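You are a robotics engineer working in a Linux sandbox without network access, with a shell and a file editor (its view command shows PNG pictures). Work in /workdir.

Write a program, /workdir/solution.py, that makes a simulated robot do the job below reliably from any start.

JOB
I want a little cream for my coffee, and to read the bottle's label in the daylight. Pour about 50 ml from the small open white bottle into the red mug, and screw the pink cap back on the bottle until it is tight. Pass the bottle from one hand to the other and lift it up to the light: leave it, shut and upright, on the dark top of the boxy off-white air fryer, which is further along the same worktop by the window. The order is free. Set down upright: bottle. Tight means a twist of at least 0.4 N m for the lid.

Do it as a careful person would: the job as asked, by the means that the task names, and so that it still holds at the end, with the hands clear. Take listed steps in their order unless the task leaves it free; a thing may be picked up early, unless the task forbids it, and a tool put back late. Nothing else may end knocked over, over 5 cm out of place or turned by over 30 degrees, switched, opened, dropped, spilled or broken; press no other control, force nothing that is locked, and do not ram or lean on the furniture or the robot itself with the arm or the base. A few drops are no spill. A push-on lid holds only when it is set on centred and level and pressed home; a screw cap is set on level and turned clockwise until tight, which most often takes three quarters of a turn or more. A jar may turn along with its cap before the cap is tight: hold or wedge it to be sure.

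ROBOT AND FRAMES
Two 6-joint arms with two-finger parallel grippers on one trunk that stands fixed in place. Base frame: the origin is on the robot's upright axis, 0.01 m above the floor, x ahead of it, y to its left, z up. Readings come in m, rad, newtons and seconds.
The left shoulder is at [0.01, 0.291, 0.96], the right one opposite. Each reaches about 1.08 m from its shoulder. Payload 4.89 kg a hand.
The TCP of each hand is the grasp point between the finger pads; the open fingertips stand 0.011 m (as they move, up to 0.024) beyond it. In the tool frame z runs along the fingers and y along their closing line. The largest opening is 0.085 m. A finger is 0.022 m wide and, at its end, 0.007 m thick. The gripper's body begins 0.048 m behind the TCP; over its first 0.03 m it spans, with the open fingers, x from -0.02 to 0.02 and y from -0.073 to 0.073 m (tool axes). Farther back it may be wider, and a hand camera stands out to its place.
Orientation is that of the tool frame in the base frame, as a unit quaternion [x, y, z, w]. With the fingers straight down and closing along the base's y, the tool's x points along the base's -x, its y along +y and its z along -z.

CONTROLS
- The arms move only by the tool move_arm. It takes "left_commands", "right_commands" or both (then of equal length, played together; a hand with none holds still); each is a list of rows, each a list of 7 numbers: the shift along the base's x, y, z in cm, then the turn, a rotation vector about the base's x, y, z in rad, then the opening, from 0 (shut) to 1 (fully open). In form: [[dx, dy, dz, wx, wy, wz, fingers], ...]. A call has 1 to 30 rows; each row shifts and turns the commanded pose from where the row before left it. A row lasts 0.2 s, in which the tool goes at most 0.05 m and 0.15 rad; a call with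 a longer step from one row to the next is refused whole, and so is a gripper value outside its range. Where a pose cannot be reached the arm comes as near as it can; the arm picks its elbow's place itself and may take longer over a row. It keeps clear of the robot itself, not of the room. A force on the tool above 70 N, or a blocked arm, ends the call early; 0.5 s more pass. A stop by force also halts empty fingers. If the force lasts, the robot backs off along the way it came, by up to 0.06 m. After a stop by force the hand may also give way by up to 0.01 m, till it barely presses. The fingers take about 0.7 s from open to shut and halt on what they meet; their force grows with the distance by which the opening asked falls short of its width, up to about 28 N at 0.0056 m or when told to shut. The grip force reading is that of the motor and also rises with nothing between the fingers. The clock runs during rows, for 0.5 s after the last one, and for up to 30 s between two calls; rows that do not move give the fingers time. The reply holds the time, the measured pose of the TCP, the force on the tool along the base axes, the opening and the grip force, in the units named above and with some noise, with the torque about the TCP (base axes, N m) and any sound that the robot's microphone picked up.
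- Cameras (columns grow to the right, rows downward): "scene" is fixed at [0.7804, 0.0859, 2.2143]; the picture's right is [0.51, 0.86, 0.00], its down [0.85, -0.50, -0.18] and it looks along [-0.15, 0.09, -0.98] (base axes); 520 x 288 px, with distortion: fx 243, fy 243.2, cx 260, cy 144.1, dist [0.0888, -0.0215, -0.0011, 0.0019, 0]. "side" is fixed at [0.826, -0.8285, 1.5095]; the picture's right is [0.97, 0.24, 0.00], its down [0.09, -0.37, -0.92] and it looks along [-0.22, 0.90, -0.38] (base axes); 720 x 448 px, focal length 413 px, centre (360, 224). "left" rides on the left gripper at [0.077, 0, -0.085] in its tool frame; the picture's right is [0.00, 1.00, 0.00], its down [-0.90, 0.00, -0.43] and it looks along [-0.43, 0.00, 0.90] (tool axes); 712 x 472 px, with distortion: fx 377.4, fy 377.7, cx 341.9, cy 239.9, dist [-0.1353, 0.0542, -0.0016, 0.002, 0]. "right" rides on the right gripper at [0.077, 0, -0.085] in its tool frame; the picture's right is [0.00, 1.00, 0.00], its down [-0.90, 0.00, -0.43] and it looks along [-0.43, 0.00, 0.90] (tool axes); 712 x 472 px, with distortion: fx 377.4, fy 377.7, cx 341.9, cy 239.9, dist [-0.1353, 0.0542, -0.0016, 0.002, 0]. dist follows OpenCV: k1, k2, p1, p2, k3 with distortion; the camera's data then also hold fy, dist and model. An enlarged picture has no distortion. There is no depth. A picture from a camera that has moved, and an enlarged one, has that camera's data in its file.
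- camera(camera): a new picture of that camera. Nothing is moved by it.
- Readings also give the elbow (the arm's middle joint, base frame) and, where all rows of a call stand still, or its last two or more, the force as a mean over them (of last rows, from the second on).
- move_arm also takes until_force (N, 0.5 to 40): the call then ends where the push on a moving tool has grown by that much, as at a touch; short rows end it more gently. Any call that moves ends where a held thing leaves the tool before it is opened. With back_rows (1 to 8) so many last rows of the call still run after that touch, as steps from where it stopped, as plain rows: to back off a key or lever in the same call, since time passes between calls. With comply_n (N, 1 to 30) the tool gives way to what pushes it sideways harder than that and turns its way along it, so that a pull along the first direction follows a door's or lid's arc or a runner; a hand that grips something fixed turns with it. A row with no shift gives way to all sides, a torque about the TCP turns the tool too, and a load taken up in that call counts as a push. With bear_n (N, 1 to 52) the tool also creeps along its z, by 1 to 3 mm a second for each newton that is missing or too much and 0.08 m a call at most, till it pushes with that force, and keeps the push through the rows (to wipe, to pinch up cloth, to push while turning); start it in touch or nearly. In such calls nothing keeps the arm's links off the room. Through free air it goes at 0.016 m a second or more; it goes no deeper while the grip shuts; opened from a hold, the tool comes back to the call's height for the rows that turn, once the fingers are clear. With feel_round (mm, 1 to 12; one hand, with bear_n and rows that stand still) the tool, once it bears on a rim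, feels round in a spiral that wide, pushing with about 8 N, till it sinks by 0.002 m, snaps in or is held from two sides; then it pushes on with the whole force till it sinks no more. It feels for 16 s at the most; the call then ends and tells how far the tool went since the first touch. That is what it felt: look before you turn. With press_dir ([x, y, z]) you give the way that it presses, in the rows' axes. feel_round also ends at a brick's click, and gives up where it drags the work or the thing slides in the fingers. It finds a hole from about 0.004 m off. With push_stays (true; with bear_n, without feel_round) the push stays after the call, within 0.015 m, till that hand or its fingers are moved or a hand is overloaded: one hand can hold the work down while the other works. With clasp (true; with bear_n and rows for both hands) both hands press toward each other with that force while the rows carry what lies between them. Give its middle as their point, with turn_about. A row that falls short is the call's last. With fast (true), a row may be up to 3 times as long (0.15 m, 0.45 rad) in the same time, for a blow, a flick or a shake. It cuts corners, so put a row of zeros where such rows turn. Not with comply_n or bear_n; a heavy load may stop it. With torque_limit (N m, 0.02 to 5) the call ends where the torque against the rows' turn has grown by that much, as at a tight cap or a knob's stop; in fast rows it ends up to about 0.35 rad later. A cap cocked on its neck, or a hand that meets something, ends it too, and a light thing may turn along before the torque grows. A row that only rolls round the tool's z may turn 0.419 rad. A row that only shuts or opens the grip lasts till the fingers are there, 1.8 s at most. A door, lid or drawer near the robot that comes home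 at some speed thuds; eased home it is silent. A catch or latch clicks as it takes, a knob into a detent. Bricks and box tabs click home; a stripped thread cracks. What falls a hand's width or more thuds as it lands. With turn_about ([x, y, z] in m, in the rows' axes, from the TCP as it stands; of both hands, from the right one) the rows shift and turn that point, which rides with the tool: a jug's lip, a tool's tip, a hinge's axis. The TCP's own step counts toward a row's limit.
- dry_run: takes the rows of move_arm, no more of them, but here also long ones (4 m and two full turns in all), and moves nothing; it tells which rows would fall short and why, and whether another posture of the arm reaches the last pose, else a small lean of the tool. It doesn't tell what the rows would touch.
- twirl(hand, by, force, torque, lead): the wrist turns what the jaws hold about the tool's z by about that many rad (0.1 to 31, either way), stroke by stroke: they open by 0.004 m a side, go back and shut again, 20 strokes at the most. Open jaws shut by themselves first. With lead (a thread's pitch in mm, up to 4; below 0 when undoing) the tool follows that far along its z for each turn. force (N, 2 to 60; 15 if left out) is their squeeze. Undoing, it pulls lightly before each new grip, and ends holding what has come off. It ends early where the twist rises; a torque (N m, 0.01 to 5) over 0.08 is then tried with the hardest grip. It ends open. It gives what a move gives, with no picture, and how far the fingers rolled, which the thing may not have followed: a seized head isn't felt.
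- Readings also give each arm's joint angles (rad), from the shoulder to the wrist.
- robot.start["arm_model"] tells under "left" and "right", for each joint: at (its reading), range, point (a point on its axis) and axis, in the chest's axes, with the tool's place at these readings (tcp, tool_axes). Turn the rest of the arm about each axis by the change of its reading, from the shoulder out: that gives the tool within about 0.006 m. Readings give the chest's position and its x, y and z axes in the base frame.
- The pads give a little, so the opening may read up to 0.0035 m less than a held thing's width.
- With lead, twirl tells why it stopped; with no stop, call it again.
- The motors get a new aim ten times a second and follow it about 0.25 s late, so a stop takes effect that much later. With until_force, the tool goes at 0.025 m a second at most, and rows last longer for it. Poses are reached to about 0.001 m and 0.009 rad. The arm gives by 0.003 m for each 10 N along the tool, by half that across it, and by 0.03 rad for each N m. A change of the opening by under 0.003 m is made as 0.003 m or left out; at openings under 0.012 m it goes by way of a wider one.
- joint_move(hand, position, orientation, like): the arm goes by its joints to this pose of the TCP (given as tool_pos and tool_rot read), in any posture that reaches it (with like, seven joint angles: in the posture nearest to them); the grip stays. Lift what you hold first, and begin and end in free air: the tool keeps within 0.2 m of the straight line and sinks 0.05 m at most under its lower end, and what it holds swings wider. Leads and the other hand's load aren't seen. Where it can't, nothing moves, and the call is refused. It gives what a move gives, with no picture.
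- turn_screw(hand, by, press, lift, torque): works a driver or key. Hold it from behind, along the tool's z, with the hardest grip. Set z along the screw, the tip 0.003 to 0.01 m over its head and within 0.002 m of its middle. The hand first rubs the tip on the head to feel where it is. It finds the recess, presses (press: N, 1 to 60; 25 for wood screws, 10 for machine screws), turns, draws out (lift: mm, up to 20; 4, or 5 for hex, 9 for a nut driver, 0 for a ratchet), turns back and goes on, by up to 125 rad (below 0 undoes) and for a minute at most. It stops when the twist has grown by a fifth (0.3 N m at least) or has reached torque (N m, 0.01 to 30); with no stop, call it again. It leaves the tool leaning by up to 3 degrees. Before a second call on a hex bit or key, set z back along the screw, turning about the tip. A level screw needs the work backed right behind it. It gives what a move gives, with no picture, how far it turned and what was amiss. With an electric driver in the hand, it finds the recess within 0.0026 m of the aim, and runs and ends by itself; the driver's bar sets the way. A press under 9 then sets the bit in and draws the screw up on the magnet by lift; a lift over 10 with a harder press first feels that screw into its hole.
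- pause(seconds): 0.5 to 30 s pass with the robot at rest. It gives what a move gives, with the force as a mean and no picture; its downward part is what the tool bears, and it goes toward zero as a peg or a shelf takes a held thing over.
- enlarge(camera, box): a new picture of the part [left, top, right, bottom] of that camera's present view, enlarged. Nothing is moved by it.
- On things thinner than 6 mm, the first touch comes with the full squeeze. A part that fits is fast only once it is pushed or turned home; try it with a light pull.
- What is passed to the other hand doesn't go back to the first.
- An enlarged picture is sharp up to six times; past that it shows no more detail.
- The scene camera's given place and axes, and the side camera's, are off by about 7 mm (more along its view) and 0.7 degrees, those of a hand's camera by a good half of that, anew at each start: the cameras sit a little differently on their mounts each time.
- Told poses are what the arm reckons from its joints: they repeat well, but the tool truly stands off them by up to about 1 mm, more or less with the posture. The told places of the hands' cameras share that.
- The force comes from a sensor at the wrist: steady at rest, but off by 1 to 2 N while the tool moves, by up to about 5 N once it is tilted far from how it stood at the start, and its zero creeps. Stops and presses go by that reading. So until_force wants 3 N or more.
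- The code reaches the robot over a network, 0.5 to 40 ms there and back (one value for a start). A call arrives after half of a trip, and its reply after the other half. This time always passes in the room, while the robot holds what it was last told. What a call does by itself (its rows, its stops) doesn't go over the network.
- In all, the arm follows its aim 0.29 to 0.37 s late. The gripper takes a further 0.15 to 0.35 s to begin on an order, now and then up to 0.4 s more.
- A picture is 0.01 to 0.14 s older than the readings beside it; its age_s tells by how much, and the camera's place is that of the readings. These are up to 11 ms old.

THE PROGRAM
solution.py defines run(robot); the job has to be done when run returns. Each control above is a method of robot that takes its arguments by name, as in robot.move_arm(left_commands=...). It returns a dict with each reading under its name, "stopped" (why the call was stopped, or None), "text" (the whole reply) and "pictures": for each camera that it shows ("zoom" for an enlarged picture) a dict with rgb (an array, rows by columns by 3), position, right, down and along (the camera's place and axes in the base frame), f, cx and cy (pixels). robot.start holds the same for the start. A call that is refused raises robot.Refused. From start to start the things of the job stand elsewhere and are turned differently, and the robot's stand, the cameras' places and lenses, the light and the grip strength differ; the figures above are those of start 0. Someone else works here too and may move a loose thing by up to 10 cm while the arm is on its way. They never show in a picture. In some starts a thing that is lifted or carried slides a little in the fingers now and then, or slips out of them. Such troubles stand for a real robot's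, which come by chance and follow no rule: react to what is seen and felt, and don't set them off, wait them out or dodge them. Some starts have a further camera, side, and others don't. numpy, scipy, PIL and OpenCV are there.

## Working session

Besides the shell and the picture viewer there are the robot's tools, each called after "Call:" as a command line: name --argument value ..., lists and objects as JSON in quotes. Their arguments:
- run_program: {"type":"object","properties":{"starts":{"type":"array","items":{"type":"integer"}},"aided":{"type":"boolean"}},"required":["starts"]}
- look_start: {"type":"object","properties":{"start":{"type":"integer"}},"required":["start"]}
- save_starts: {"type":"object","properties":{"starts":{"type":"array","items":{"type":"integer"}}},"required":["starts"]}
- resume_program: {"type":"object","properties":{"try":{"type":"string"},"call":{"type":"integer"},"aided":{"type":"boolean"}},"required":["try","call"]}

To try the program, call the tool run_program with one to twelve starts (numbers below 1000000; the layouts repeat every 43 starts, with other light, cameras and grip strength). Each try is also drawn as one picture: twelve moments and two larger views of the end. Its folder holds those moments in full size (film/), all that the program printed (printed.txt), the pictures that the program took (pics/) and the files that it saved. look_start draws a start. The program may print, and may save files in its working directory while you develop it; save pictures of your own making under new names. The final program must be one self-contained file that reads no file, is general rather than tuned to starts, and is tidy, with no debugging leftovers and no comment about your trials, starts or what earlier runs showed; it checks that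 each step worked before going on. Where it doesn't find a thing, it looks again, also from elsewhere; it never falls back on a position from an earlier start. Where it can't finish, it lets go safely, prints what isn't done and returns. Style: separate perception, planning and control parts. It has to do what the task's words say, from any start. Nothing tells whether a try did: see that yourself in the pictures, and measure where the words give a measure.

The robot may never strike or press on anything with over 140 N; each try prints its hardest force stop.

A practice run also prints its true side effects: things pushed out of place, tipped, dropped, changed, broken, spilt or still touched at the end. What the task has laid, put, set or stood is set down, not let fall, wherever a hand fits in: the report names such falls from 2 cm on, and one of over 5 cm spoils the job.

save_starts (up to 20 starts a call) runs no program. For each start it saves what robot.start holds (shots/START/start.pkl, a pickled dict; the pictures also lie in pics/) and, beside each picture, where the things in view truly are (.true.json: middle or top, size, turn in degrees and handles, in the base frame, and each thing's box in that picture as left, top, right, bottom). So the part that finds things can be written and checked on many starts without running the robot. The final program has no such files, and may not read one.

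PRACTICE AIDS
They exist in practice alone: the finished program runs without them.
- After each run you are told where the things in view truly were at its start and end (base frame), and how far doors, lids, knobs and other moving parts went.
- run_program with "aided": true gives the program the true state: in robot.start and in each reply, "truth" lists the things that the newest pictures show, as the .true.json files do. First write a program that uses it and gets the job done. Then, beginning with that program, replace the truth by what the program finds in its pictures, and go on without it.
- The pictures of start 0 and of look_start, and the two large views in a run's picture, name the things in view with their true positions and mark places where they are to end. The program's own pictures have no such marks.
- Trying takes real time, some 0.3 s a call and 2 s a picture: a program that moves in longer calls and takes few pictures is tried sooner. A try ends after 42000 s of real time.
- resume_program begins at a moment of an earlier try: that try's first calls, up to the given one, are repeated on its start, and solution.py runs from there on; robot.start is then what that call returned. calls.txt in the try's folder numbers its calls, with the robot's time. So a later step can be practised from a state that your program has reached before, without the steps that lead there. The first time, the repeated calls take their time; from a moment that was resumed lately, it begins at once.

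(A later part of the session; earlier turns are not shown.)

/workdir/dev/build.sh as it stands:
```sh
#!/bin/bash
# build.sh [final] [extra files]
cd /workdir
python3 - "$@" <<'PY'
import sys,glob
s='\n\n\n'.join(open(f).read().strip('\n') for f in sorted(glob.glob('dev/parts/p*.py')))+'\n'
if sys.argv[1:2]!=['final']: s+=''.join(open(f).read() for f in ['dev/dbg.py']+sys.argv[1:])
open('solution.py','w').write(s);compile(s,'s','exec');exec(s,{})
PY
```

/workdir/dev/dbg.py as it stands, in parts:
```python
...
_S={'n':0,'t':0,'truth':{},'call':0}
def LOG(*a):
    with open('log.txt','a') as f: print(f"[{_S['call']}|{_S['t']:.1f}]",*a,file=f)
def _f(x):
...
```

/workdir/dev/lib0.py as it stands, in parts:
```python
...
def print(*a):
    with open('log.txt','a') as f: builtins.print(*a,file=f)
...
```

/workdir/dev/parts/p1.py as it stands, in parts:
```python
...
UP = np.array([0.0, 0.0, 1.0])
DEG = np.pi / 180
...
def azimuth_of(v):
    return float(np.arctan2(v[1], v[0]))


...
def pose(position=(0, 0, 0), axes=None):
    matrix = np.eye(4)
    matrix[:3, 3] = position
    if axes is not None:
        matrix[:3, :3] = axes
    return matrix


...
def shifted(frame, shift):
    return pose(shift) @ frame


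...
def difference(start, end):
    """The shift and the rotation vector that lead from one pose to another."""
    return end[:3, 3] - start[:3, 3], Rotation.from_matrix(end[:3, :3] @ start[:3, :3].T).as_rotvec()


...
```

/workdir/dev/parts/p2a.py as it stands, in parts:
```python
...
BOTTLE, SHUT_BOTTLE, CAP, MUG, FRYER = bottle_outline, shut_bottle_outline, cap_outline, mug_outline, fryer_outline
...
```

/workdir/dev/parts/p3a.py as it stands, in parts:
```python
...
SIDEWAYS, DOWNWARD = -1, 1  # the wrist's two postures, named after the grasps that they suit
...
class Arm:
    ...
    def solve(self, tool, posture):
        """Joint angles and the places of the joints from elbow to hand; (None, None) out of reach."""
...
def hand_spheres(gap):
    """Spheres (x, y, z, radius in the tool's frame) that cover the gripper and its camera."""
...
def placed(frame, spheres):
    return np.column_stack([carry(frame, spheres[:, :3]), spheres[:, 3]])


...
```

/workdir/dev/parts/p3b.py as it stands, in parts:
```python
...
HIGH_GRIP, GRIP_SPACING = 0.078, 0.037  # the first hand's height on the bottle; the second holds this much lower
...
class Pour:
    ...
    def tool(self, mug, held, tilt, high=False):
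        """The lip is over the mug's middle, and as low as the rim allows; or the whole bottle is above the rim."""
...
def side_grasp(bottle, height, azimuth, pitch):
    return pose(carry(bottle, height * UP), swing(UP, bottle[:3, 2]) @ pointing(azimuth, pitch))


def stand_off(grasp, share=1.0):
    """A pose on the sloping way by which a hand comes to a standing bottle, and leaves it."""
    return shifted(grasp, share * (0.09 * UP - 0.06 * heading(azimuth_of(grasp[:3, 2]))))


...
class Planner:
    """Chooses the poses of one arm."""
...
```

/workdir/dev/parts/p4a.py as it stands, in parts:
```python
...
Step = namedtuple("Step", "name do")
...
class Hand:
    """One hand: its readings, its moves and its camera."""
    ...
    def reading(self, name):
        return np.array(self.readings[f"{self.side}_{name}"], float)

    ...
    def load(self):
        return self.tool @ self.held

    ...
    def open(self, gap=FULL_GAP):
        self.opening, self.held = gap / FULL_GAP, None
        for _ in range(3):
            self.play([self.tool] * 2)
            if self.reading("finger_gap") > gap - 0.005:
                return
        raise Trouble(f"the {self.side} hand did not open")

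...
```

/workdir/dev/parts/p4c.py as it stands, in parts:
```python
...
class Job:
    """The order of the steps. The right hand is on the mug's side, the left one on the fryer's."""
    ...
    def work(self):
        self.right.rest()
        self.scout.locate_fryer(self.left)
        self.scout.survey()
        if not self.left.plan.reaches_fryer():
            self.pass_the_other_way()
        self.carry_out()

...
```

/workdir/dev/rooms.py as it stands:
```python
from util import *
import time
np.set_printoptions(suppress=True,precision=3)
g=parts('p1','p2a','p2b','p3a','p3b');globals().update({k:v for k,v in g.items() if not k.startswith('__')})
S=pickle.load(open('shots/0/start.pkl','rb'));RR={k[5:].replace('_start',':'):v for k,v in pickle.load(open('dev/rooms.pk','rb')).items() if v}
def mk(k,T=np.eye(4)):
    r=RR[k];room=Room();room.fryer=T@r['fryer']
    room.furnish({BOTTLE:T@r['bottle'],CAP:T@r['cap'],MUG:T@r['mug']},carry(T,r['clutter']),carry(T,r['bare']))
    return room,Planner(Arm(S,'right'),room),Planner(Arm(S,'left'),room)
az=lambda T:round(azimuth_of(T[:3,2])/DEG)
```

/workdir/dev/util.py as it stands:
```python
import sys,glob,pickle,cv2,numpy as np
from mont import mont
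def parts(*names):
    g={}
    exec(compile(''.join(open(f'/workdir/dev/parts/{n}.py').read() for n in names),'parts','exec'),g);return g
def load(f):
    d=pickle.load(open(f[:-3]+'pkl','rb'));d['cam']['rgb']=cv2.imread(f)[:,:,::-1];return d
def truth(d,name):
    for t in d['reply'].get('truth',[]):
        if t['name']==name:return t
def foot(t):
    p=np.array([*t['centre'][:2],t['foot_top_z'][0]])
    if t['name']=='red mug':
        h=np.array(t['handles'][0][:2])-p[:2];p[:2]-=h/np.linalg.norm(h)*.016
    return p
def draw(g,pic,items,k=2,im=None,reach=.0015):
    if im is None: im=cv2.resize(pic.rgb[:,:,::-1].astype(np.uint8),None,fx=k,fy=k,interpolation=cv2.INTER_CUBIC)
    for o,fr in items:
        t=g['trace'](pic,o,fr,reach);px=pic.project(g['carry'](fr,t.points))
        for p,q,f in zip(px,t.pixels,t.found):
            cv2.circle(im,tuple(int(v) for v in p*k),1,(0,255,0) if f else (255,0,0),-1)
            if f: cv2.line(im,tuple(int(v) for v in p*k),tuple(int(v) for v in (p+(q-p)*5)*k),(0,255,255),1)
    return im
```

Call:
run_program --starts '[794616,494046,207094,501228,238544,424349,629804,376793,820041,108607,762294,407761]'

```text
start 794616: the program ran to its end; ended at 43 s after 22 calls; force stops 0; side effects: none; picture: runs/035_start794616/film.png
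truly, at the start (base frame, m): cream bottle middle [0.74, -0.282, 0.973], turned 80.0 degrees; red mug middle [0.628, -0.327, 0.94], turned -32.0 degrees; air fryer middle [0.857, 0.223, 1.044], turned -97.0 degrees; air fryer timer dial middle [0.703, 0.183, 1.13], turned to 0.0 degrees (shut 0.0, open 270.0)
truly, at the end (base frame, m): cream bottle middle [0.74, -0.282, 0.973], turned 80.0 degrees; red mug middle [0.628, -0.327, 0.94], turned -32.0 degrees; air fryer middle [0.857, 0.223, 1.044], turned -97.0 degrees; air fryer temperature dial middle [0.717, 0.298, 1.13], turned to 0.0 degrees (shut 0.0, open 270.0); air fryer timer dial middle [0.703, 0.183, 1.13], turned to 0.0 degrees (shut 0.0, open 270.0); lid middle [0.693, -0.17, 0.902], turned -7.0 degrees; sugar bowl middle [0.669, -0.036, 0.919], turned -7.0 degrees
truly, parts that move: air fryer timer dial turns from 0 (shut) to 270 (open) degrees: 0 at the start, 0 to 0 on the way, 0 at the end; air fryer temperature dial turns from 0 (shut) to 270 (open) degrees: 0 at the start, 0 to 0 on the way, 0 at the end; can crusher ram slides from 0 (shut) to 100 (open) mm: 0 at the start, 0 to 0 on the way, 0 at the end; can crusher lever turns from 0 (shut) to 125 (open) degrees: 0 at the start, 0 to 0 on the way, 0 at the end; breakfast cupboard right door turns from 0 (shut) to 95 (open) degrees: 0 at the start, 0 to 0 on the way, 0 at the end
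Stopped because the right hand did not reach a pose. Not done: pouring the cream, passing the bottle to the other hand, screwing the cap on, standing the bottle on the air fryer.

start 494046: the program ran to its end; ended at 42 s after 22 calls; force stops 0; side effects: none; picture: runs/035_start494046/film.png
truly, at the start (base frame, m): cream bottle middle [0.74, -0.282, 0.987], turned 80.0 degrees; red mug middle [0.628, -0.327, 0.954], turned -32.0 degrees; air fryer middle [0.857, 0.223, 1.058], turned -97.0 degrees; air fryer timer dial middle [0.703, 0.183, 1.144], turned to 0.0 degrees (shut 0.0, open 270.0)
truly, at the end (base frame, m): cream bottle middle [0.74, -0.282, 0.987], turned 80.0 degrees; red mug middle [0.628, -0.327, 0.954], turned -32.0 degrees; air fryer middle [0.857, 0.223, 1.058], turned -97.0 degrees; air fryer temperature dial middle [0.717, 0.298, 1.144], turned to 0.0 degrees (shut 0.0, open 270.0); air fryer timer dial middle [0.703, 0.183, 1.144], turned to 0.0 degrees (shut 0.0, open 270.0); lid middle [0.693, -0.17, 0.916], turned -7.0 degrees; sugar bowl middle [0.669, -0.036, 0.933], turned -7.0 degrees
truly, parts that move: air fryer timer dial turns from 0 (shut) to 270 (open) degrees: 0 at the start, 0 to 0 on the way, 0 at the end; air fryer temperature dial turns from 0 (shut) to 270 (open) degrees: 0 at the start, 0 to 0 on the way, 0 at the end; can crusher ram slides from 0 (shut) to 100 (open) mm: 0 at the start, 0 to 0 on the way, 0 at the end; can crusher lever turns from 0 (shut) to 125 (open) degrees: 0 at the start, 0 to 0 on the way, 0 at the end; breakfast cupboard right door turns from 0 (shut) to 95 (open) degrees: 0 at the start, 0 to 0 on the way, 0 at the end
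Stopped because the right hand did not reach a pose. Not done: pouring the cream, passing the bottle to the other hand, screwing the cap on, standing the bottle on the air fryer.

start 207094: the program ran to its end; ended at 358 s after 228 calls; force stops 0; side effects: none; picture: runs/035_start207094/film.png
truly, at the start (base frame, m): cream bottle middle [0.504, -0.773, 0.986], turned -109.0 degrees; red mug middle [0.284, -0.769, 0.954], turned -59.0 degrees; air fryer middle [0.85, -0.448, 1.058], turned -136.0 degrees
truly, at the end (base frame, m): cream bottle middle [0.851, -0.446, 1.287], turned -151.0 degrees; red mug middle [0.284, -0.769, 0.954], turned -59.0 degrees; air fryer middle [0.85, -0.448, 1.058], turned -136.0 degrees; air fryer timer dial middle [0.706, -0.382, 1.144], turned to 0.0 degrees (shut 0.0, open 270.0); air fryer temperature dial middle [0.79, -0.302, 1.144], turned to 0.0 degrees (shut 0.0, open 270.0); sugar bowl middle [0.541, -0.531, 0.933], turned -46.0 degrees; air fryer basket middle [0.79, -0.386, 0.994], slid to 0.0 (shut 0.0, open 0.195)
truly, parts that move: air fryer timer dial turns from 0 (shut) to 270 (open) degrees: 0 at the start, 0 to 0 on the way, 0 at the end; air fryer temperature dial turns from 0 (shut) to 270 (open) degrees: 0 at the start, 0 to 0 on the way, 0 at the end; can crusher ram slides from 0 (shut) to 100 (open) mm: 0 at the start, 0 to 0 on the way, 0 at the end; air fryer basket slides from 0 (shut) to 195 (open) mm: 0 at the start, 0 to 0 on the way, 0 at the end; can crusher lever turns from 0 (shut) to 125 (open) degrees: 0 at the start, 0 to 0 on the way, 0 at the end; sandwich press switch turns from -7 (shut) to 7 (open) degrees: -7 at the start, -7 to -7 on the way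, -7 at the end; food box cupboard right door turns from 0 (shut) to 95 (open) degrees: 0 at the start, 0 to 0 on the way, 0 at the end; sandwich press plate turns from 0 (shut) to 100 (open) degrees: -0 at the start, -0 to -0 on the way, -0 at the end
Done: about 52 ml are in the mug, and the shut bottle stands on the air fryer.

start 501228: the program ran to its end; ended at 245 s after 176 calls; force stops 0; side effects: none; picture: runs/035_start501228/film.png
truly, at the start (base frame, m): cream bottle middle [0.873, -0.129, 0.987], turned -135.0 degrees; red mug middle [0.871, -0.288, 0.954], turned -54.0 degrees; air fryer middle [0.915, 0.294, 1.058], turned -93.0 degrees
truly, at the end (base frame, m): cream bottle middle [0.877, 0.291, 1.287], turned -23.0 degrees; red mug middle [0.871, -0.288, 0.954], turned -54.0 degrees; air fryer middle [0.915, 0.294, 1.058], turned -93.0 degrees; air fryer timer dial middle [0.764, 0.245, 1.144], turned to 0.0 degrees (shut 0.0, open 270.0); air fryer temperature dial middle [0.771, 0.361, 1.144], turned to 0.0 degrees (shut 0.0, open 270.0); air fryer basket middle [0.828, 0.299, 0.994], slid to 0.0 (shut 0.0, open 0.195); lid middle [0.877, 0.291, 1.361], turned -54.0 degrees
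truly, parts that move: air fryer timer dial turns from 0 (shut) to 270 (open) degrees: 0 at the start, 0 to 0 on the way, 0 at the end; air fryer temperature dial turns from 0 (shut) to 270 (open) degrees: 0 at the start, 0 to 0 on the way, 0 at the end; can crusher ram slides from 0 (shut) to 100 (open) mm: 0 at the start, 0 to 0 on the way, 0 at the end; can crusher lever turns from 0 (shut) to 125 (open) degrees: 0 at the start, 0 to 0 on the way, 0 at the end; air fryer basket slides from 0 (shut) to 195 (open) mm: 0 at the start, 0 to 0 on the way, 0 at the end; food box cupboard right door turns from 0 (shut) to 95 (open) degrees: 0 at the start, 0 to 0 on the way, 0 at the end; breakfast cupboard left door turns from 0 (shut) to 95 (open) degrees: 0 at the start, 0 to 0 on the way, 0 at the end; sandwich press switch turns from -7 (shut) to 7 (open) degrees: -7 at the start, -7 to -7 on the way, -7 at the end
Done: about 46 ml are in the mug, and the shut bottle stands on the air fryer.

start 238544: the program ran to its end; ended at 250 s after 179 calls; force stops 0; side effects: none; picture: runs/035_start238544/film.png
truly, at the start (base frame, m): cream bottle middle [0.809, -0.18, 0.984], turned -178.0 degrees; red mug middle [0.666, -0.392, 0.951], turned -65.0 degrees; air fryer middle [0.841, 0.212, 1.055], turned -95.0 degrees; air fryer timer dial middle [0.689, 0.166, 1.141], turned to 0.0 degrees (shut 0.0, open 270.0)
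truly, at the end (base frame, m): cream bottle middle [0.834, 0.211, 1.284], turned -86.0 degrees; red mug middle [0.666, -0.392, 0.951], turned -65.0 degrees; air fryer middle [0.841, 0.212, 1.055], turned -95.0 degrees; air fryer timer dial middle [0.689, 0.166, 1.141], turned to 0.0 degrees (shut 0.0, open 270.0); air fryer temperature dial middle [0.698, 0.282, 1.141], turned to 0.0 degrees (shut 0.0, open 270.0); air fryer basket middle [0.754, 0.219, 0.992], slid to 0.0 (shut 0.0, open 0.195); lid middle [0.834, 0.211, 1.359], turned -63.0 degrees
truly, parts that move: air fryer timer dial turns from 0 (shut) to 270 (open) degrees: 0 at the start, 0 to 0 on the way, 0 at the end; air fryer temperature dial turns from 0 (shut) to 270 (open) degrees: 0 at the start, 0 to 0 on the way, 0 at the end; can crusher ram slides from 0 (shut) to 100 (open) mm: 0 at the start, 0 to 0 on the way, 0 at the end; can crusher lever turns from 0 (shut) to 125 (open) degrees: 0 at the start, 0 to 0 on the way, 0 at the end; breakfast cupboard right door turns from 0 (shut) to 95 (open) degrees: 0 at the start, 0 to 0 on the way, 0 at the end; air fryer basket slides from 0 (shut) to 195 (open) mm: 0 at the start, 0 to 0 on the way, 0 at the end; sandwich press switch turns from -7 (shut) to 7 (open) degrees: -7 at the start, -7 to -7 on the way, -7 at the end; food box cupboard right door turns from 0 (shut) to 95 (open) degrees: 0 at the start, 0 to 0 on the way, 0 at the end
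Done: about 50 ml are in the mug, and the shut bottle stands on the air fryer.

start 424349: the program ran to its end; ended at 250 s after 179 calls; force stops 0; side effects: none; picture: runs/035_start424349/film.png
truly, at the start (base frame, m): cream bottle middle [0.84, -0.031, 0.984], turned 107.0 degrees; red mug middle [0.707, -0.189, 0.951], turned 158.0 degrees; air fryer middle [0.806, 0.375, 1.055], turned -86.0 degrees; air fryer timer dial middle [0.664, 0.306, 1.141], turned to 0.0 degrees (shut 0.0, open 270.0)
truly, at the end (base frame, m): cream bottle middle [0.794, 0.371, 1.284], turned -146.0 degrees; red mug middle [0.707, -0.189, 0.951], turned 158.0 degrees; air fryer middle [0.806, 0.375, 1.055], turned -86.0 degrees; air fryer timer dial middle [0.664, 0.306, 1.141], turned to 0.0 degrees (shut 0.0, open 270.0); air fryer temperature dial middle [0.655, 0.421, 1.141], turned to 0.0 degrees (shut 0.0, open 270.0); air fryer basket middle [0.72, 0.368, 0.992], slid to 0.0 (shut 0.0, open 0.195); lid middle [0.794, 0.371, 1.359], turned -47.0 degrees; sugar bowl middle [0.673, 0.084, 0.93], turned 4.0 degrees
truly, parts that move: air fryer timer dial turns from 0 (shut) to 270 (open) degrees: 0 at the start, 0 to 0 on the way, 0 at the end; air fryer temperature dial turns from 0 (shut) to 270 (open) degrees: 0 at the start, 0 to 0 on the way, 0 at the end; air fryer basket slides from 0 (shut) to 195 (open) mm: 0 at the start, 0 to 0 on the way, 0 at the end; can crusher ram slides from 0 (shut) to 100 (open) mm: 0 at the start, 0 to 0 on the way, 0 at the end; can crusher lever turns from 0 (shut) to 125 (open) degrees: 0 at the start, 0 to 0 on the way, 0 at the end; sandwich press switch turns from -7 (shut) to 7 (open) degrees: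 -7 at the start, -7 to -7 on the way, -7 at the end; food box cupboard right door turns from 0 (shut) to 95 (open) degrees: 0 at the start, 0 to 0 on the way, 0 at the end; breakfast cupboard left door turns from 0 (shut) to 95 (open) degrees: 0 at the start, 0 to 0 on the way, 0 at the end
Done: about 50 ml are in the mug, and the shut bottle stands on the air fryer.

start 629804: the program ran to its end; ended at 245 s after 179 calls; force stops 0; side effects: none; picture: runs/035_start629804/film.png
truly, at the start (base frame, m): cream bottle middle [0.883, -0.163, 0.978], turned -23.0 degrees; red mug middle [0.762, -0.254, 0.945], turned -104.0 degrees; air fryer middle [0.865, 0.316, 1.049], turned -88.0 degrees
truly, at the end (base frame, m): cream bottle middle [0.851, 0.318, 1.278], turned 127.0 degrees; red mug middle [0.762, -0.254, 0.945], turned -104.0 degrees; air fryer middle [0.865, 0.316, 1.049], turned -88.0 degrees; air fryer timer dial middle [0.72, 0.254, 1.135], turned to 0.0 degrees (shut 0.0, open 270.0); air fryer temperature dial middle [0.716, 0.37, 1.135], turned to 0.0 degrees (shut 0.0, open 270.0); air fryer basket middle [0.779, 0.314, 0.986], slid to 0.0 (shut 0.0, open 0.195); lid middle [0.851, 0.318, 1.353], turned -48.0 degrees; sugar bowl middle [0.719, 0.031, 0.924], turned 2.0 degrees
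truly, parts that move: air fryer timer dial turns from 0 (shut) to 270 (open) degrees: 0 at the start, 0 to 0 on the way, 0 at the end; air fryer temperature dial turns from 0 (shut) to 270 (open) degrees: 0 at the start, 0 to 0 on the way, 0 at the end; can crusher ram slides from 0 (shut) to 100 (open) mm: 0 at the start, 0 to 0 on the way, 0 at the end; can crusher lever turns from 0 (shut) to 125 (open) degrees: 0 at the start, 0 to 0 on the way, 0 at the end; air fryer basket slides from 0 (shut) to 195 (open) mm: 0 at the start, 0 to 0 on the way, 0 at the end; sandwich press switch turns from -7 (shut) to 7 (open) degrees: -7 at the start, -7 to -7 on the way, -7 at the end; food box cupboard right door turns from 0 (shut) to 95 (open) degrees: 0 at the start, 0 to 0 on the way, 0 at the end; sandwich press plate turns from 0 (shut) to 100 (open) degrees: -0 at the start, -0 to -0 on the way, -0 at the end
Done: about 50 ml are in the mug, and the shut bottle stands on the air fryer.

start 376793: the program ran to its end; ended at 254 s after 185 calls; force stops 0; side effects: none; picture: runs/035_start376793/film.png
truly, at the start (base frame, m): cream bottle middle [0.891, -0.146, 0.97], turned 135.0 degrees; red mug middle [0.927, -0.306, 0.937], turned -21.0 degrees; air fryer middle [0.867, 0.338, 1.041], turned -86.0 degrees
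truly, at the end (base frame, m): cream bottle middle [0.86, 0.337, 1.27], turned -111.0 degrees; red mug middle [0.927, -0.306, 0.937], turned -21.0 degrees; air fryer middle [0.867, 0.338, 1.041], turned -86.0 degrees; air fryer timer dial middle [0.724, 0.27, 1.127], turned to 0.0 degrees (shut 0.0, open 270.0); air fryer temperature dial middle [0.715, 0.385, 1.127], turned to 0.0 degrees (shut 0.0, open 270.0); air fryer basket middle [0.78, 0.332, 0.978], slid to 0.0 (shut 0.0, open 0.195); lid middle [0.86, 0.337, 1.345], turned -55.0 degrees; sugar bowl middle [0.733, 0.048, 0.916], turned 4.0 degrees
truly, parts that move: air fryer timer dial turns from 0 (shut) to 270 (open) degrees: 0 at the start, 0 to 0 on the way, 0 at the end; air fryer temperature dial turns from 0 (shut) to 270 (open) degrees: 0 at the start, 0 to 0 on the way, 0 at the end; can crusher ram slides from 0 (shut) to 100 (open) mm: 0 at the start, 0 to 0 on the way, 0 at the end; can crusher lever turns from 0 (shut) to 125 (open) degrees: 0 at the start, 0 to 0 on the way, 0 at the end; air fryer basket slides from 0 (shut) to 195 (open) mm: 0 at the start, 0 to 0 on the way, 0 at the end; sandwich press switch turns from -7 (shut) to 7 (open) degrees: -7 at the start, -7 to -7 on the way, -7 at the end; food box cupboard right door turns from 0 (shut) to 95 (open) degrees: 0 at the start, 0 to 0 on the way, 0 at the end; breakfast cupboard left door turns from 0 (shut) to 95 (open) degrees: 0 at the start, 0 to 0 on the way, 0 at the end
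Done: about 51 ml are in the mug, and the shut bottle stands on the air fryer.

start 820041: the program ran to its end; ended at 251 s after 179 calls; force stops 0; side effects: none; picture: runs/035_start820041/film.png
truly, at the start (base frame, m): cream bottle middle [0.9, -0.042, 0.983], turned 71.0 degrees; red mug middle [0.927, -0.203, 0.95], turned 169.0 degrees; air fryer middle [0.891, 0.365, 1.054], turned -88.0 degrees
truly, at the end (base frame, m): cream bottle middle [0.885, 0.366, 1.283], turned 172.0 degrees; red mug middle [0.927, -0.203, 0.95], turned 169.0 degrees; air fryer middle [0.891, 0.365, 1.054], turned -88.0 degrees; air fryer timer dial middle [0.746, 0.301, 1.14], turned to 0.0 degrees (shut 0.0, open 270.0); air fryer temperature dial middle [0.741, 0.417, 1.14], turned to 0.0 degrees (shut 0.0, open 270.0); air fryer basket middle [0.804, 0.362, 0.991], slid to 0.0 (shut 0.0, open 0.195); sugar bowl middle [0.748, 0.079, 0.929], turned 2.0 degrees
truly, parts that move: air fryer timer dial turns from 0 (shut) to 270 (open) degrees: 0 at the start, 0 to 0 on the way, 0 at the end; air fryer temperature dial turns from 0 (shut) to 270 (open) degrees: 0 at the start, 0 to 0 on the way, 0 at the end; can crusher ram slides from 0 (shut) to 100 (open) mm: 0 at the start, 0 to 0 on the way, 0 at the end; air fryer basket slides from 0 (shut) to 195 (open) mm: 0 at the start, 0 to 0 on the way, 0 at the end; can crusher lever turns from 0 (shut) to 125 (open) degrees: 0 at the start, 0 to 0 on the way, 0 at the end; food box cupboard right door turns from 0 (shut) to 95 (open) degrees: 0 at the start, 0 to 0 on the way, 0 at the end; sandwich press plate turns from 0 (shut) to 100 (open) degrees: -0 at the start, -0 to -0 on the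 way, -0 at the end; breakfast cupboard left door turns from 0 (shut) to 95 (open) degrees: 0 at the start, 0 to 0 on the way, 0 at the end
Done: about 48 ml are in the mug, and the shut bottle stands on the air fryer.

start 108607: the program ran to its end; ended at 242 s after 179 calls; force stops 0; side effects: none; picture: runs/035_start108607/film.png
truly, at the start (base frame, m): cream bottle middle [0.795, -0.172, 0.976], turned -175.0 degrees; red mug middle [0.679, -0.268, 0.943], turned -5.0 degrees; air fryer middle [0.872, 0.294, 1.047], turned -93.0 degrees
truly, at the end (base frame, m): cream bottle middle [0.857, 0.295, 1.276], turned -20.0 degrees; red mug middle [0.679, -0.268, 0.943], turned -5.0 degrees; air fryer middle [0.872, 0.294, 1.047], turned -93.0 degrees; air fryer timer dial middle [0.722, 0.245, 1.133], turned to 0.0 degrees (shut 0.0, open 270.0); air fryer temperature dial middle [0.728, 0.361, 1.133], turned to 0.0 degrees (shut 0.0, open 270.0); air fryer basket middle [0.786, 0.299, 0.984], slid to 0.0 (shut 0.0, open 0.195); lid middle [0.857, 0.295, 1.351], turned -59.0 degrees; sugar bowl middle [0.701, 0.024, 0.922], turned -3.0 degrees
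truly, parts that move: air fryer timer dial turns from 0 (shut) to 270 (open) degrees: 0 at the start, 0 to 0 on the way, 0 at the end; air fryer temperature dial turns from 0 (shut) to 270 (open) degrees: 0 at the start, 0 to 0 on the way, 0 at the end; can crusher ram slides from 0 (shut) to 100 (open) mm: 0 at the start, 0 to 0 on the way, 0 at the end; air fryer basket slides from 0 (shut) to 195 (open) mm: 0 at the start, 0 to 0 on the way, 0 at the end; can crusher lever turns from 0 (shut) to 125 (open) degrees: 0 at the start, 0 to 0 on the way, 0 at the end; sandwich press switch turns from -7 (shut) to 7 (open) degrees: -7 at the start, -7 to -7 on the way, -7 at the end; food box cupboard right door turns from 0 (shut) to 95 (open) degrees: 0 at the start, 0 to 0 on the way, 0 at the end; breakfast cupboard left door turns from 0 (shut) to 95 (open) degrees: 0 at the start, 0 to 0 on the way, 0 at the end
Done: about 53 ml are in the mug, and the shut bottle stands on the air fryer.

start 762294: the program ran to its end; ended at 242 s after 179 calls; force stops 0; side effects: none; picture: runs/035_start762294/film.png
truly, at the start (base frame, m): cream bottle middle [0.848, -0.055, 0.972], turned 47.0 degrees; red mug middle [0.897, -0.202, 0.939], turned -160.0 degrees; air fryer middle [0.83, 0.414, 1.043], turned -85.0 degrees
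truly, at the end (base frame, m): cream bottle middle [0.82, 0.41, 1.272], turned 164.0 degrees; red mug middle [0.897, -0.202, 0.939], turned -160.0 degrees; air fryer middle [0.83, 0.414, 1.043], turned -85.0 degrees; air fryer timer dial middle [0.689, 0.343, 1.129], turned to 0.0 degrees (shut 0.0, open 270.0); air fryer temperature dial middle [0.678, 0.458, 1.129], turned to 0.0 degrees (shut 0.0, open 270.0); air fryer basket middle [0.744, 0.406, 0.979], slid to 0.0 (shut 0.0, open 0.195); sugar bowl middle [0.702, 0.121, 0.918], turned 5.0 degrees; lid middle [0.82, 0.41, 1.346], turned -46.0 degrees
truly, parts that move: air fryer timer dial turns from 0 (shut) to 270 (open) degrees: 0 at the start, 0 to 0 on the way, 0 at the end; air fryer temperature dial turns from 0 (shut) to 270 (open) degrees: 0 at the start, 0 to 0 on the way, 0 at the end; can crusher ram slides from 0 (shut) to 100 (open) mm: 0 at the start, 0 to 0 on the way, 0 at the end; can crusher lever turns from 0 (shut) to 125 (open) degrees: 0 at the start, 0 to 0 on the way, 0 at the end; air fryer basket slides from 0 (shut) to 195 (open) mm: 0 at the start, 0 to 0 on the way, 0 at the end; food box cupboard right door turns from 0 (shut) to 95 (open) degrees: 0 at the start, 0 to 0 on the way, 0 at the end; breakfast cupboard left door turns from 0 (shut) to 95 (open) degrees: 0 at the start, 0 to 0 on the way, 0 at the end; sandwich press switch turns from -7 (shut) to 7 (open) degrees: -7 at the start, -7 to -7 on the way, -7 at the end
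Done: about 50 ml are in the mug, and the shut bottle stands on the air fryer.

start 407761: the program ran to its end; ended at 261 s after 187 calls; force stops 0; side effects: none; picture: runs/035_start407761/film.png
truly, at the start (base frame, m): cream bottle middle [0.854, -0.183, 0.978], turned -8.0 degrees; red mug middle [0.858, -0.329, 0.945], turned 44.0 degrees; air fryer middle [0.908, 0.294, 1.049], turned -92.0 degrees
truly, at the end (base frame, m): cream bottle middle [0.899, 0.294, 1.278], turned 103.0 degrees; red mug middle [0.858, -0.329, 0.945], turned 44.0 degrees; air fryer middle [0.908, 0.294, 1.049], turned -92.0 degrees; air fryer timer dial middle [0.759, 0.24, 1.135], turned to 0.0 degrees (shut 0.0, open 270.0); air fryer temperature dial middle [0.763, 0.356, 1.135], turned to 0.0 degrees (shut 0.0, open 270.0); air fryer basket middle [0.822, 0.296, 0.985], slid to 0.0 (shut 0.0, open 0.195)
truly, parts that move: air fryer timer dial turns from 0 (shut) to 270 (open) degrees: 0 at the start, 0 to 0 on the way, 0 at the end; air fryer temperature dial turns from 0 (shut) to 270 (open) degrees: 0 at the start, 0 to 0 on the way, 0 at the end; can crusher ram slides from 0 (shut) to 100 (open) mm: 0 at the start, 0 to 0 on the way, 0 at the end; can crusher lever turns from 0 (shut) to 125 (open) degrees: 0 at the start, 0 to 0 on the way, 0 at the end; air fryer basket slides from 0 (shut) to 195 (open) mm: 0 at the start, 0 to 0 on the way, 0 at the end; sandwich press switch turns from -7 (shut) to 7 (open) degrees: -7 at the start, -7 to -7 on the way, -7 at the end; food box cupboard right door turns from 0 (shut) to 95 (open) degrees: 0 at the start, 0 to 0 on the way, 0 at the end; breakfast cupboard left door turns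 from 0 (shut) to 95 (open) degrees: 0 at the start, 0 to 0 on the way, 0 at the end
Done: about 50 ml are in the mug, and the shut bottle stands on the air fryer.
```

```bash
cd /workdir; tail -9 runs/035_start794616/calls.txt; cat > dev/probe.py <<'E'

def run(robot):
    rd=dict(robot.start);tool=pose(rd['right_tool_pos'],Rotation.from_quat(rd['right_tool_rot']).as_matrix())
    b=pose((0.74,-0.282,0.894));first=True
    for pitch in 8,14,20,26:
        for a in -47.5,-50,-52.5,-55,-57.5,-60:
            g=side_grasp(b,HIGH_GRIP,a*DEG,pitch*DEG);way=[stand_off(g,1.5),stand_off(g),stand_off(g,.5),g,shifted(g,.07*UP),shifted(g,.14*UP)]
            rows=[[*(100*s).tolist(),*r.tolist(),.8] for s,r in(difference(u,v) for u,v in zip([tool]+way,way))]
            r=robot.dry_run(right_commands=rows)
            if first: print({k:v for k,v in r.items() if k not in('pictures',)});first=False
            print(pitch,a,r['text'][:330].replace('\n',' '),r.get('stopped'))
    print({k:v for k,v in r.items() if k not in('pictures',)})
E
dev/build.sh dev/probe.py
```

```text
14 26.9 s joint_move
15 29.5 s move_arm
16 29.6 s camera
17 32.5 s move_arm
18 35.8 s move_arm
19 37.5 s move_arm
20 38.8 s move_arm
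21 39.7 s move_arm
22 43.0 s move_arm
```

Call:
resume_program --try "035_start794616" --call 15

```text
start 794616: the program ran to its end; ended at 30 s after 24 calls; force stops 0; side effects: none; picture: runs/036_start794616/film.png
truly, at the start (base frame, m): cream bottle middle [0.74, -0.282, 0.973], turned 80.0 degrees; red mug middle [0.628, -0.327, 0.94], turned -32.0 degrees; air fryer middle [0.857, 0.223, 1.044], turned -97.0 degrees; air fryer timer dial middle [0.703, 0.183, 1.13], turned to 0.0 degrees (shut 0.0, open 270.0)
truly, at the end (base frame, m): cream bottle middle [0.74, -0.282, 0.973], turned 80.0 degrees; red mug middle [0.628, -0.327, 0.94], turned -32.0 degrees; air fryer middle [0.857, 0.223, 1.044], turned -97.0 degrees; air fryer temperature dial middle [0.717, 0.298, 1.13], turned to 0.0 degrees (shut 0.0, open 270.0); air fryer timer dial middle [0.703, 0.183, 1.13], turned to 0.0 degrees (shut 0.0, open 270.0); lid middle [0.693, -0.17, 0.902], turned -7.0 degrees; sugar bowl middle [0.669, -0.036, 0.919], turned -7.0 degrees
truly, parts that move: air fryer timer dial turns from 0 (shut) to 270 (open) degrees: 0 at the start, 0 to 0 on the way, 0 at the end; air fryer temperature dial turns from 0 (shut) to 270 (open) degrees: 0 at the start, 0 to 0 on the way, 0 at the end; can crusher ram slides from 0 (shut) to 100 (open) mm: 0 at the start, 0 to 0 on the way, 0 at the end; can crusher lever turns from 0 (shut) to 125 (open) degrees: 0 at the start, 0 to 0 on the way, 0 at the end; breakfast cupboard right door turns from 0 (shut) to 95 (open) degrees: 0 at the start, 0 to 0 on the way, 0 at the end
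y row is in reach None
8 -55 every row is in reach None
8 -57.5 every row is in reach None
8 -60 right hand would fall short: row 1, 2 (row 1: joint 5 at its end (1 is at the shoulder); short by 0.009 m and 0.052 rad; another posture of the arm reaches the last pose) None
14 -47.5 every row is in reach None
14 -50 every row is in reach None
14 -52.5 every row is in reach None
14 -55 every row is in reach None
14 -57.5 every row is in reach None
14 -60 right hand would fall short: row 1, 2 (row 1: joint 4 at its end (1 is at the shoulder); short by 0.012 m and 0.07 rad; another posture of the arm reaches the last pose) None
20 -47.5 every row is in reach None
20 -50 every row is in reach None
20 -52.5 every row is in reach None
20 -55 every row is in reach None
20 -57.5 right hand would fall short: row 1 (row 1: joint 4 at its end (1 is at the shoulder); short by 0.008 m and 0.052 rad; another posture of the arm reaches the last pose) None
20 -60 right hand would fall short: row 1, 2 (row 1: joint 4 at its end (1 is at the shoulder); short by 0.016 m and 0.105 rad; another posture of the arm reaches the last pose) None
26 -47.5 every row is in reach None
26 -50 every row is in reach None
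26 -52.5 every row is in reach None
26 -55 right hand would fall short: row 1 (row 1: joint 4 at its end (1 is at the shoulder); short by 0.008 m and 0.052 rad; another posture of the arm reaches the last pose) None
26 -57.5 right hand would fall short: row 1, 2 (row 1: joint 4 at its end (1 is at the shoulder); short by 0.016 m and 0.105 rad; no clear posture reaches the last pose from here; it does with the tool turned by [0.07, -0.105, 0.227] rad about the base axes) None
26 -60 right hand would fall short: row 1, 2, 3, 6 (row 1: joint 4 at its end (1 is at the shoulder); short by 0.025 m and 0.14 rad; no clear posture reaches the last pose from here; it does with the tool turned by [0.052, -0.105, 0.227] rad about the base axes) None
{'stopped': None, 'text': 'right hand would fall short: row 1, 2, 3, 6 (row 1: joint 4 at its end (1 is at the shoulder); short by 0.025 m and 0.14 rad; no clear posture reaches the last pose from here; it does with the tool turned by [0.052, -0.105, 0.227] rad about the base axes)', 'right hand would fall short': 'row 1, 2, 3, 6 (row 1: joint 4 at its end (1 is at the shoulder); short by 0.025 m and 0.14 rad; no clear posture reaches the last pose from here; it does with the tool turned by [0.052, -0.105, 0.227] rad about the base axes)'}
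```

```bash
cd /workdir && cat > dev/stop.py <<'E'

_bg=Planner.bottle_grasp
def _bg2(self,b):
    g=_bg(self,b);LOG('GRASP',_f(b),round(azimuth_of(g.tool[:3,2])/DEG,1),round(-np.arcsin(g.tool[2,2])/DEG),g.gap,'mug',_f(self.room.things[MUG]));_pk.dump({k:(v if k!='things' else {t.__name__:f for t,f in v.items()}) for k,v in vars(self.room).items()},open(f"room{_S['call']}.pk",'wb'));return g
Planner.bottle_grasp=_bg2
_ez=Hand.ease_to
def _ez2(self,end):
    f=self.reading('force');r=_ez(self,end);LOG('EASE',r,f,self.reading('force'),_f(end),_f(self.tool),self.reading('joint angles'));return r
Hand.ease_to=_ez2
def run(robot):
    job=Job(robot);job.steps=[Step('x',lambda:None)]
    try: job.work()
    except Trouble as t: print(t)
E
dev/build.sh dev/stop.py
```

```text
(no output)
```

Call:
run_program --starts '[794616,494046,574628,51361]' --aided true

```text
start 794616: the program ran to its end; ended at 36 s after 18 calls; force stops 0; side effects: none; picture: runs/037_start794616/film.png
truly, at the start (base frame, m): cream bottle middle [0.74, -0.282, 0.973], turned 80.0 degrees; red mug middle [0.628, -0.327, 0.94], turned -32.0 degrees; air fryer middle [0.857, 0.223, 1.044], turned -97.0 degrees; air fryer timer dial middle [0.703, 0.183, 1.13], turned to 0.0 degrees (shut 0.0, open 270.0)
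truly, at the end (base frame, m): cream bottle middle [0.74, -0.282, 0.973], turned 80.0 degrees; red mug middle [0.628, -0.327, 0.94], turned -32.0 degrees; air fryer middle [0.857, 0.223, 1.044], turned -97.0 degrees; lid middle [0.693, -0.17, 0.902], turned -7.0 degrees; sugar bowl middle [0.669, -0.036, 0.919], turned -7.0 degrees; sugar spoon middle [0.764, -0.037, 0.898], turned -7.0 degrees; measuring jug middle [0.89, -0.05, 0.959], turned -167.0 degrees; air fryer temperature dial middle [0.717, 0.298, 1.13], turned to 0.0 degrees (shut 0.0, open 270.0); can crusher ram middle [0.979, -0.386, 1.102], slid to 0.0 (shut 0.0, open 0.1); air fryer timer dial middle [0.703, 0.183, 1.13], turned to 0.0 degrees (shut 0.0, open 270.0); empty can middle [1.024, -0.135, 0.951], turned -67.0 degrees; empty can middle [1.09, -0.219, 0.951], turned -37.0 degrees
truly, parts that move: air fryer timer dial turns from 0 (shut) to 270 (open) degrees: 0 at the start, 0 to 0 on the way, 0 at the end; air fryer temperature dial turns from 0 (shut) to 270 (open) degrees: 0 at the start, 0 to 0 on the way, 0 at the end; can crusher ram slides from 0 (shut) to 100 (open) mm: 0 at the start, 0 to 0 on the way, 0 at the end; can crusher lever turns from 0 (shut) to 125 (open) degrees: 0 at the start, 0 to 0 on the way, 0 at the end; breakfast cupboard right door turns from 0 (shut) to 95 (open) degrees: 0 at the start, 0 to 0 on the way, 0 at the end
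the right hand did not reach a pose

start 494046: the program ran to its end; ended at 34 s after 18 calls; force stops 0; side effects: none; picture: runs/037_start494046/film.png
truly, at the start (base frame, m): cream bottle middle [0.74, -0.282, 0.987], turned 80.0 degrees; red mug middle [0.628, -0.327, 0.954], turned -32.0 degrees; air fryer middle [0.857, 0.223, 1.058], turned -97.0 degrees; air fryer timer dial middle [0.703, 0.183, 1.144], turned to 0.0 degrees (shut 0.0, open 270.0)
truly, at the end (base frame, m): cream bottle middle [0.74, -0.282, 0.987], turned 80.0 degrees; red mug middle [0.628, -0.327, 0.954], turned -32.0 degrees; air fryer middle [0.857, 0.223, 1.058], turned -97.0 degrees; lid middle [0.693, -0.17, 0.916], turned -7.0 degrees; sugar bowl middle [0.669, -0.036, 0.933], turned -7.0 degrees; sugar spoon middle [0.764, -0.037, 0.912], turned -7.0 degrees; measuring jug middle [0.89, -0.05, 0.973], turned -167.0 degrees; air fryer temperature dial middle [0.717, 0.298, 1.144], turned to 0.0 degrees (shut 0.0, open 270.0); can crusher ram middle [0.979, -0.386, 1.117], slid to 0.0 (shut 0.0, open 0.1); air fryer timer dial middle [0.703, 0.183, 1.144], turned to 0.0 degrees (shut 0.0, open 270.0); empty can middle [1.024, -0.135, 0.966], turned -67.0 degrees; empty can middle [1.09, -0.219, 0.966], turned -37.0 degrees
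truly, parts that move: air fryer timer dial turns from 0 (shut) to 270 (open) degrees: 0 at the start, 0 to 0 on the way, 0 at the end; air fryer temperature dial turns from 0 (shut) to 270 (open) degrees: 0 at the start, 0 to 0 on the way, 0 at the end; can crusher ram slides from 0 (shut) to 100 (open) mm: 0 at the start, 0 to 0 on the way, 0 at the end; can crusher lever turns from 0 (shut) to 125 (open) degrees: 0 at the start, 0 to 0 on the way, 0 at the end; breakfast cupboard right door turns from 0 (shut) to 95 (open) degrees: 0 at the start, 0 to 0 on the way, 0 at the end
the right hand did not reach a pose

start 574628: the program ran to its end; ended at 36 s after 18 calls; force stops 0; side effects: none; picture: runs/037_start574628/film.png
truly, at the start (base frame, m): cream bottle middle [0.74, -0.281, 0.987], turned 80.0 degrees; red mug middle [0.628, -0.326, 0.954], turned -32.0 degrees; air fryer middle [0.856, 0.223, 1.058], turned -97.0 degrees; air fryer timer dial middle [0.703, 0.183, 1.144], turned to 0.0 degrees (shut 0.0, open 270.0)
truly, at the end (base frame, m): cream bottle middle [0.74, -0.281, 0.987], turned 80.0 degrees; red mug middle [0.628, -0.326, 0.954], turned -32.0 degrees; air fryer middle [0.856, 0.223, 1.058], turned -97.0 degrees; lid middle [0.693, -0.17, 0.916], turned -7.0 degrees; sugar bowl middle [0.669, -0.036, 0.933], turned -7.0 degrees; sugar spoon middle [0.764, -0.037, 0.912], turned -7.0 degrees; measuring jug middle [0.89, -0.05, 0.973], turned -167.0 degrees; air fryer temperature dial middle [0.717, 0.299, 1.144], turned to 0.0 degrees (shut 0.0, open 270.0); can crusher ram middle [0.979, -0.386, 1.116], slid to 0.0 (shut 0.0, open 0.1); air fryer timer dial middle [0.703, 0.183, 1.144], turned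 to 0.0 degrees (shut 0.0, open 270.0); empty can middle [1.025, -0.135, 0.965], turned -67.0 degrees; empty can middle [1.09, -0.218, 0.965], turned -37.0 degrees
truly, parts that move: air fryer timer dial turns from 0 (shut) to 270 (open) degrees: 0 at the start, 0 to 0 on the way, 0 at the end; air fryer temperature dial turns from 0 (shut) to 270 (open) degrees: 0 at the start, 0 to 0 on the way, 0 at the end; can crusher ram slides from 0 (shut) to 100 (open) mm: 0 at the start, 0 to 0 on the way, 0 at the end; can crusher lever turns from 0 (shut) to 125 (open) degrees: 0 at the start, 0 to 0 on the way, 0 at the end; breakfast cupboard right door turns from 0 (shut) to 95 (open) degrees: 0 at the start, 0 to 0 on the way, 0 at the end
the right hand did not reach a pose

start 51361: the program ran to its end; ended at 48 s after 32 calls; force stops 0; side effects: cream bottle is still touched; picture: runs/037_start51361/film.png
truly, at the start (base frame, m): cream bottle middle [0.74, -0.281, 0.98], turned 80.0 degrees; red mug middle [0.628, -0.326, 0.947], turned -32.0 degrees; air fryer middle [0.856, 0.223, 1.051], turned -97.0 degrees; air fryer timer dial middle [0.703, 0.183, 1.137], turned to 0.0 degrees (shut 0.0, open 270.0)
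truly, at the end (base frame, m): cream bottle middle [0.74, -0.281, 1.12], turned 80.0 degrees; red mug middle [0.628, -0.326, 0.947], turned -32.0 degrees; air fryer middle [0.856, 0.223, 1.051], turned -97.0 degrees; lid middle [0.693, -0.17, 0.909], turned -7.0 degrees; can crusher ram middle [0.979, -0.386, 1.109], slid to 0.0 (shut 0.0, open 0.1); sugar bowl middle [0.669, -0.036, 0.926], turned -7.0 degrees; measuring jug middle [0.89, -0.05, 0.966], turned -167.0 degrees; sugar spoon middle [0.764, -0.037, 0.905], turned -7.0 degrees; air fryer temperature dial middle [0.717, 0.299, 1.137], turned to 0.0 degrees (shut 0.0, open 270.0); air fryer timer dial middle [0.703, 0.183, 1.137], turned to 0.0 degrees (shut 0.0, open 270.0); empty can middle [1.025, -0.135, 0.958], turned -67.0 degrees; empty can middle [1.09, -0.218, 0.958], turned -37.0 degrees; can crusher lever middle [1.039, -0.438, 1.317], turned to 0.0 degrees (shut 0.0, open 125.0)
truly, parts that move: air fryer timer dial turns from 0 (shut) to 270 (open) degrees: 0 at the start, 0 to 0 on the way, 0 at the end; air fryer temperature dial turns from 0 (shut) to 270 (open) degrees: 0 at the start, 0 to 0 on the way, 0 at the end; can crusher ram slides from 0 (shut) to 100 (open) mm: 0 at the start, 0 to 0 on the way, 0 at the end; can crusher lever turns from 0 (shut) to 125 (open) degrees: 0 at the start, 0 to 0 on the way, 0 at the end; breakfast cupboard right door turns from 0 (shut) to 95 (open) degrees: 0 at the start, 0 to 0 on the way, 0 at the end
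```

```bash
cd /workdir && for r in runs/037_*; do echo == $r; grep -E "GRASP|EASE|STOP|TEXT|!!|touch|T red|close_in ->" $r/log.txt | cut -c1-300; done
```

```text
== runs/037_start494046
[3|3.1]    T red mug [0.628, -0.327, 0.954] 0
[16|28.5] GRASP [740.1, -282.0, 907.2] z[0.0, 0.0, 1.0] -57.5 14 0.068 mug [636.3, -313.7, 907.2] z[0.0, 0.0, 1.0]
[18|34.5] TEXT right hand out of reach, approached as far as the arm can: row 13 (row 13: the arm would meet the robot's body; short by 0.004 m and 0.017 rad)
[18|34.5] !! carry_out the right hand did not reach a pose
[18|34.5] !! work the right hand did not reach a pose
== runs/037_start51361
[3|3.3]    T red mug [0.628, -0.326, 0.947] 0
[16|28.6] GRASP [738.9, -281.3, 903.0] z[0.0, 0.0, 1.0] -57.4 14 0.068 mug [635.0, -313.0, 903.0] z[0.0, 0.0, 1.0]
[20|37.7] EASE True [-2.8  2.7 -2.9] [-3.3  3.3 -2.7] [720.5, -251.3, 1033.1] z[0.523, -0.818, -0.242] [719.9, -251.5, 1032.4] z[0.523, -0.817, -0.243] [ 0.393  0.892  0.     0.881 -0.756 -2.841  0.937]
[22|40.9] EASE True [-3.3  3.3 -2.7] [-3.4  2.9 -2.1] [739.5, -281.1, 979.1] z[0.523, -0.818, -0.242] [740.1, -281.6, 979.5] z[0.523, -0.817, -0.243] [ 0.339  0.901  0.     0.976 -0.52  -2.806  0.799]
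[23|40.9] close_in -> True
== runs/037_start574628
[3|3.6]    T red mug [0.628, -0.326, 0.954] 0
[16|29.7] GRASP [740.4, -282.1, 907.3] z[0.0, 0.0, 1.0] -57.5 14 0.068 mug [636.5, -313.9, 907.3] z[0.0, 0.0, 1.0]
[18|35.8] TEXT right hand out of reach, approached as far as the arm can: row 13 (row 13: the arm would meet the robot's body; short by 0.004 m and 0.017 rad)
[18|35.8] !! carry_out the right hand did not reach a pose
[18|35.8] !! work the right hand did not reach a pose
== runs/037_start794616
[3|3.5]    T red mug [0.628, -0.327, 0.94] 0
[16|29.6] GRASP [739.4, -281.6, 896.1] z[0.0, 0.0, 1.0] -57.4 14 0.068 mug [635.8, -313.4, 896.1] z[0.0, 0.0, 1.0]
[18|35.7] TEXT right hand out of reach, approached as far as the arm can: row 13 (row 13: the arm would meet the robot's body; short by 0.004 m and 0.017 rad)
[18|35.7] !! carry_out the right hand did not reach a pose
[18|35.7] !! work the right hand did not reach a pose
```

```bash
cd /workdir && cat > dev/t_tmp.py <<'E'
from rooms import *
room,R,L=mk('031:340536');b=room.things[BOTTLE]
def sg(P,t,post):
    q,j=P.arm.solve(t,post)
    if q is None: return None
    h=placed(t,hand_spheres(.068));l=np.linspace(j[0],j[1],40);d=np.linalg.norm(h[:,None,:3]-l,axis=2).min(1)-h[:,3]-.05
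    return round(d.min(),4),int(d.argmin()),round(q[5],2)
for pitch in 8,14,20:
  for a in -45,-50,-55,-57.5:
    t=side_grasp(b,HIGH_GRIP,a*DEG,pitch*DEG);print(pitch,a,*[[float(v) for v in sg(R,stand_off(t,s),SIDEWAYS) or []] for s in(0,.6,1,1.5)])
o=[]
for f in glob.glob('runs/03[0-3]*/x*.pkl')+glob.glob('runs/028*/x*.pkl'):
    r=pickle.load(open(f,'rb'))['reply']
    for s,P in('right',R),('left',L):
        v=sg(P,pose(r[s+'_tool_pos'],Rotation.from_quat(r[s+'_tool_rot']).as_matrix()),np.sign(r[s+'_joint angles'][5]))
        if v:o.append((*map(float,v),s,f))
o.sort();print(len(o),*o[:14],sep='\n')
E
python3 dev/t_tmp.py
```

```text
8 -45 [-0.0225, 20.0, -2.65] [-0.0307, 20.0, -2.71] [-0.0359, 20.0, -2.74] [-0.0412, 20.0, -2.79]
8 -50 [-0.0367, 20.0, -2.75] [-0.0423, 20.0, -2.8] [-0.0437, 20.0, -2.84] [-0.0441, 20.0, -2.88]
8 -55 [-0.0437, 20.0, -2.84] [-0.0427, 20.0, -2.89] [-0.0458, 20.0, -2.92] [-0.0532, 20.0, -2.95]
8 -57.5 [-0.0423, 20.0, -2.88] [-0.045, 20.0, -2.92] [-0.0511, 20.0, -2.95] []
14 -45 [-0.0243, 20.0, -2.61] [-0.0307, 20.0, -2.66] [-0.0339, 20.0, -2.69] [-0.0356, 20.0, -2.73]
14 -50 [-0.0343, 20.0, -2.7] [-0.0354, 20.0, -2.74] [-0.0363, 20.0, -2.77] [-0.0409, 20.0, -2.81]
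14 -55 [-0.0349, 20.0, -2.77] [-0.0384, 20.0, -2.81] [-0.0437, 20.0, -2.84] [-0.05, 20.0, -2.86]
14 -57.5 [-0.0361, 20.0, -2.81] [-0.043, 20.0, -2.84] [-0.0484, 20.0, -2.86] []
20 -45 [-0.0205, 20.0, -2.55] [-0.0251, 20.0, -2.59] [-0.0268, 20.0, -2.62] [-0.0287, 20.0, -2.66]
20 -50 [-0.027, 20.0, -2.63] [-0.0279, 20.0, -2.67] [-0.0304, 20.0, -2.69] [-0.0368, 20.0, -2.72]
20 -55 [-0.0281, 20.0, -2.69] [-0.0336, 20.0, -2.72] [-0.0391, 20.0, -2.74] []
20 -57.5 [-0.0303, 20.0, -2.72] [-0.0379, 20.0, -2.75] [-0.044, 20.0, -2.76] []
3317
(-0.0434, 20.0, -2.84, 'right', 'runs/031_start340536/x019_right.pkl')
(-0.0399, 20.0, -2.78, 'right', 'runs/031_start340536/x032_right.pkl')
(-0.038, 20.0, -2.81, 'right', 'runs/031_start340536/x021_right.pkl')
(-0.0368, 20.0, -2.78, 'right', 'runs/031_start340536/x030_right.pkl')
(-0.0352, 20.0, -2.77, 'right', 'runs/031_start340536/x028_right.pkl')
(-0.0351, 20.0, -2.78, 'right', 'runs/031_start340536/x026_right.pkl')
(-0.0348, 20.0, -2.78, 'right', 'runs/031_start340536/x023_right.pkl')
(-0.0017, 20.0, -2.52, 'right', 'runs/028_start514/x019_right.pkl')
(0.0046, 20.0, -2.48, 'right', 'runs/028_start514/x021_right.pkl')
(0.0118, 20.0, -2.43, 'right', 'runs/028_start514/x026_right.pkl')
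(0.0118, 20.0, -2.43, 'right', 'runs/028_start514/x032_right.pkl')
(0.0119, 20.0, -2.43, 'right', 'runs/028_start514/x023_right.pkl')
(0.0119, 20.0, -2.43, 'right', 'runs/028_start514/x028_right.pkl')
(0.0119, 20.0, -2.43, 'right', 'runs/028_start514/x030_right.pkl')
```

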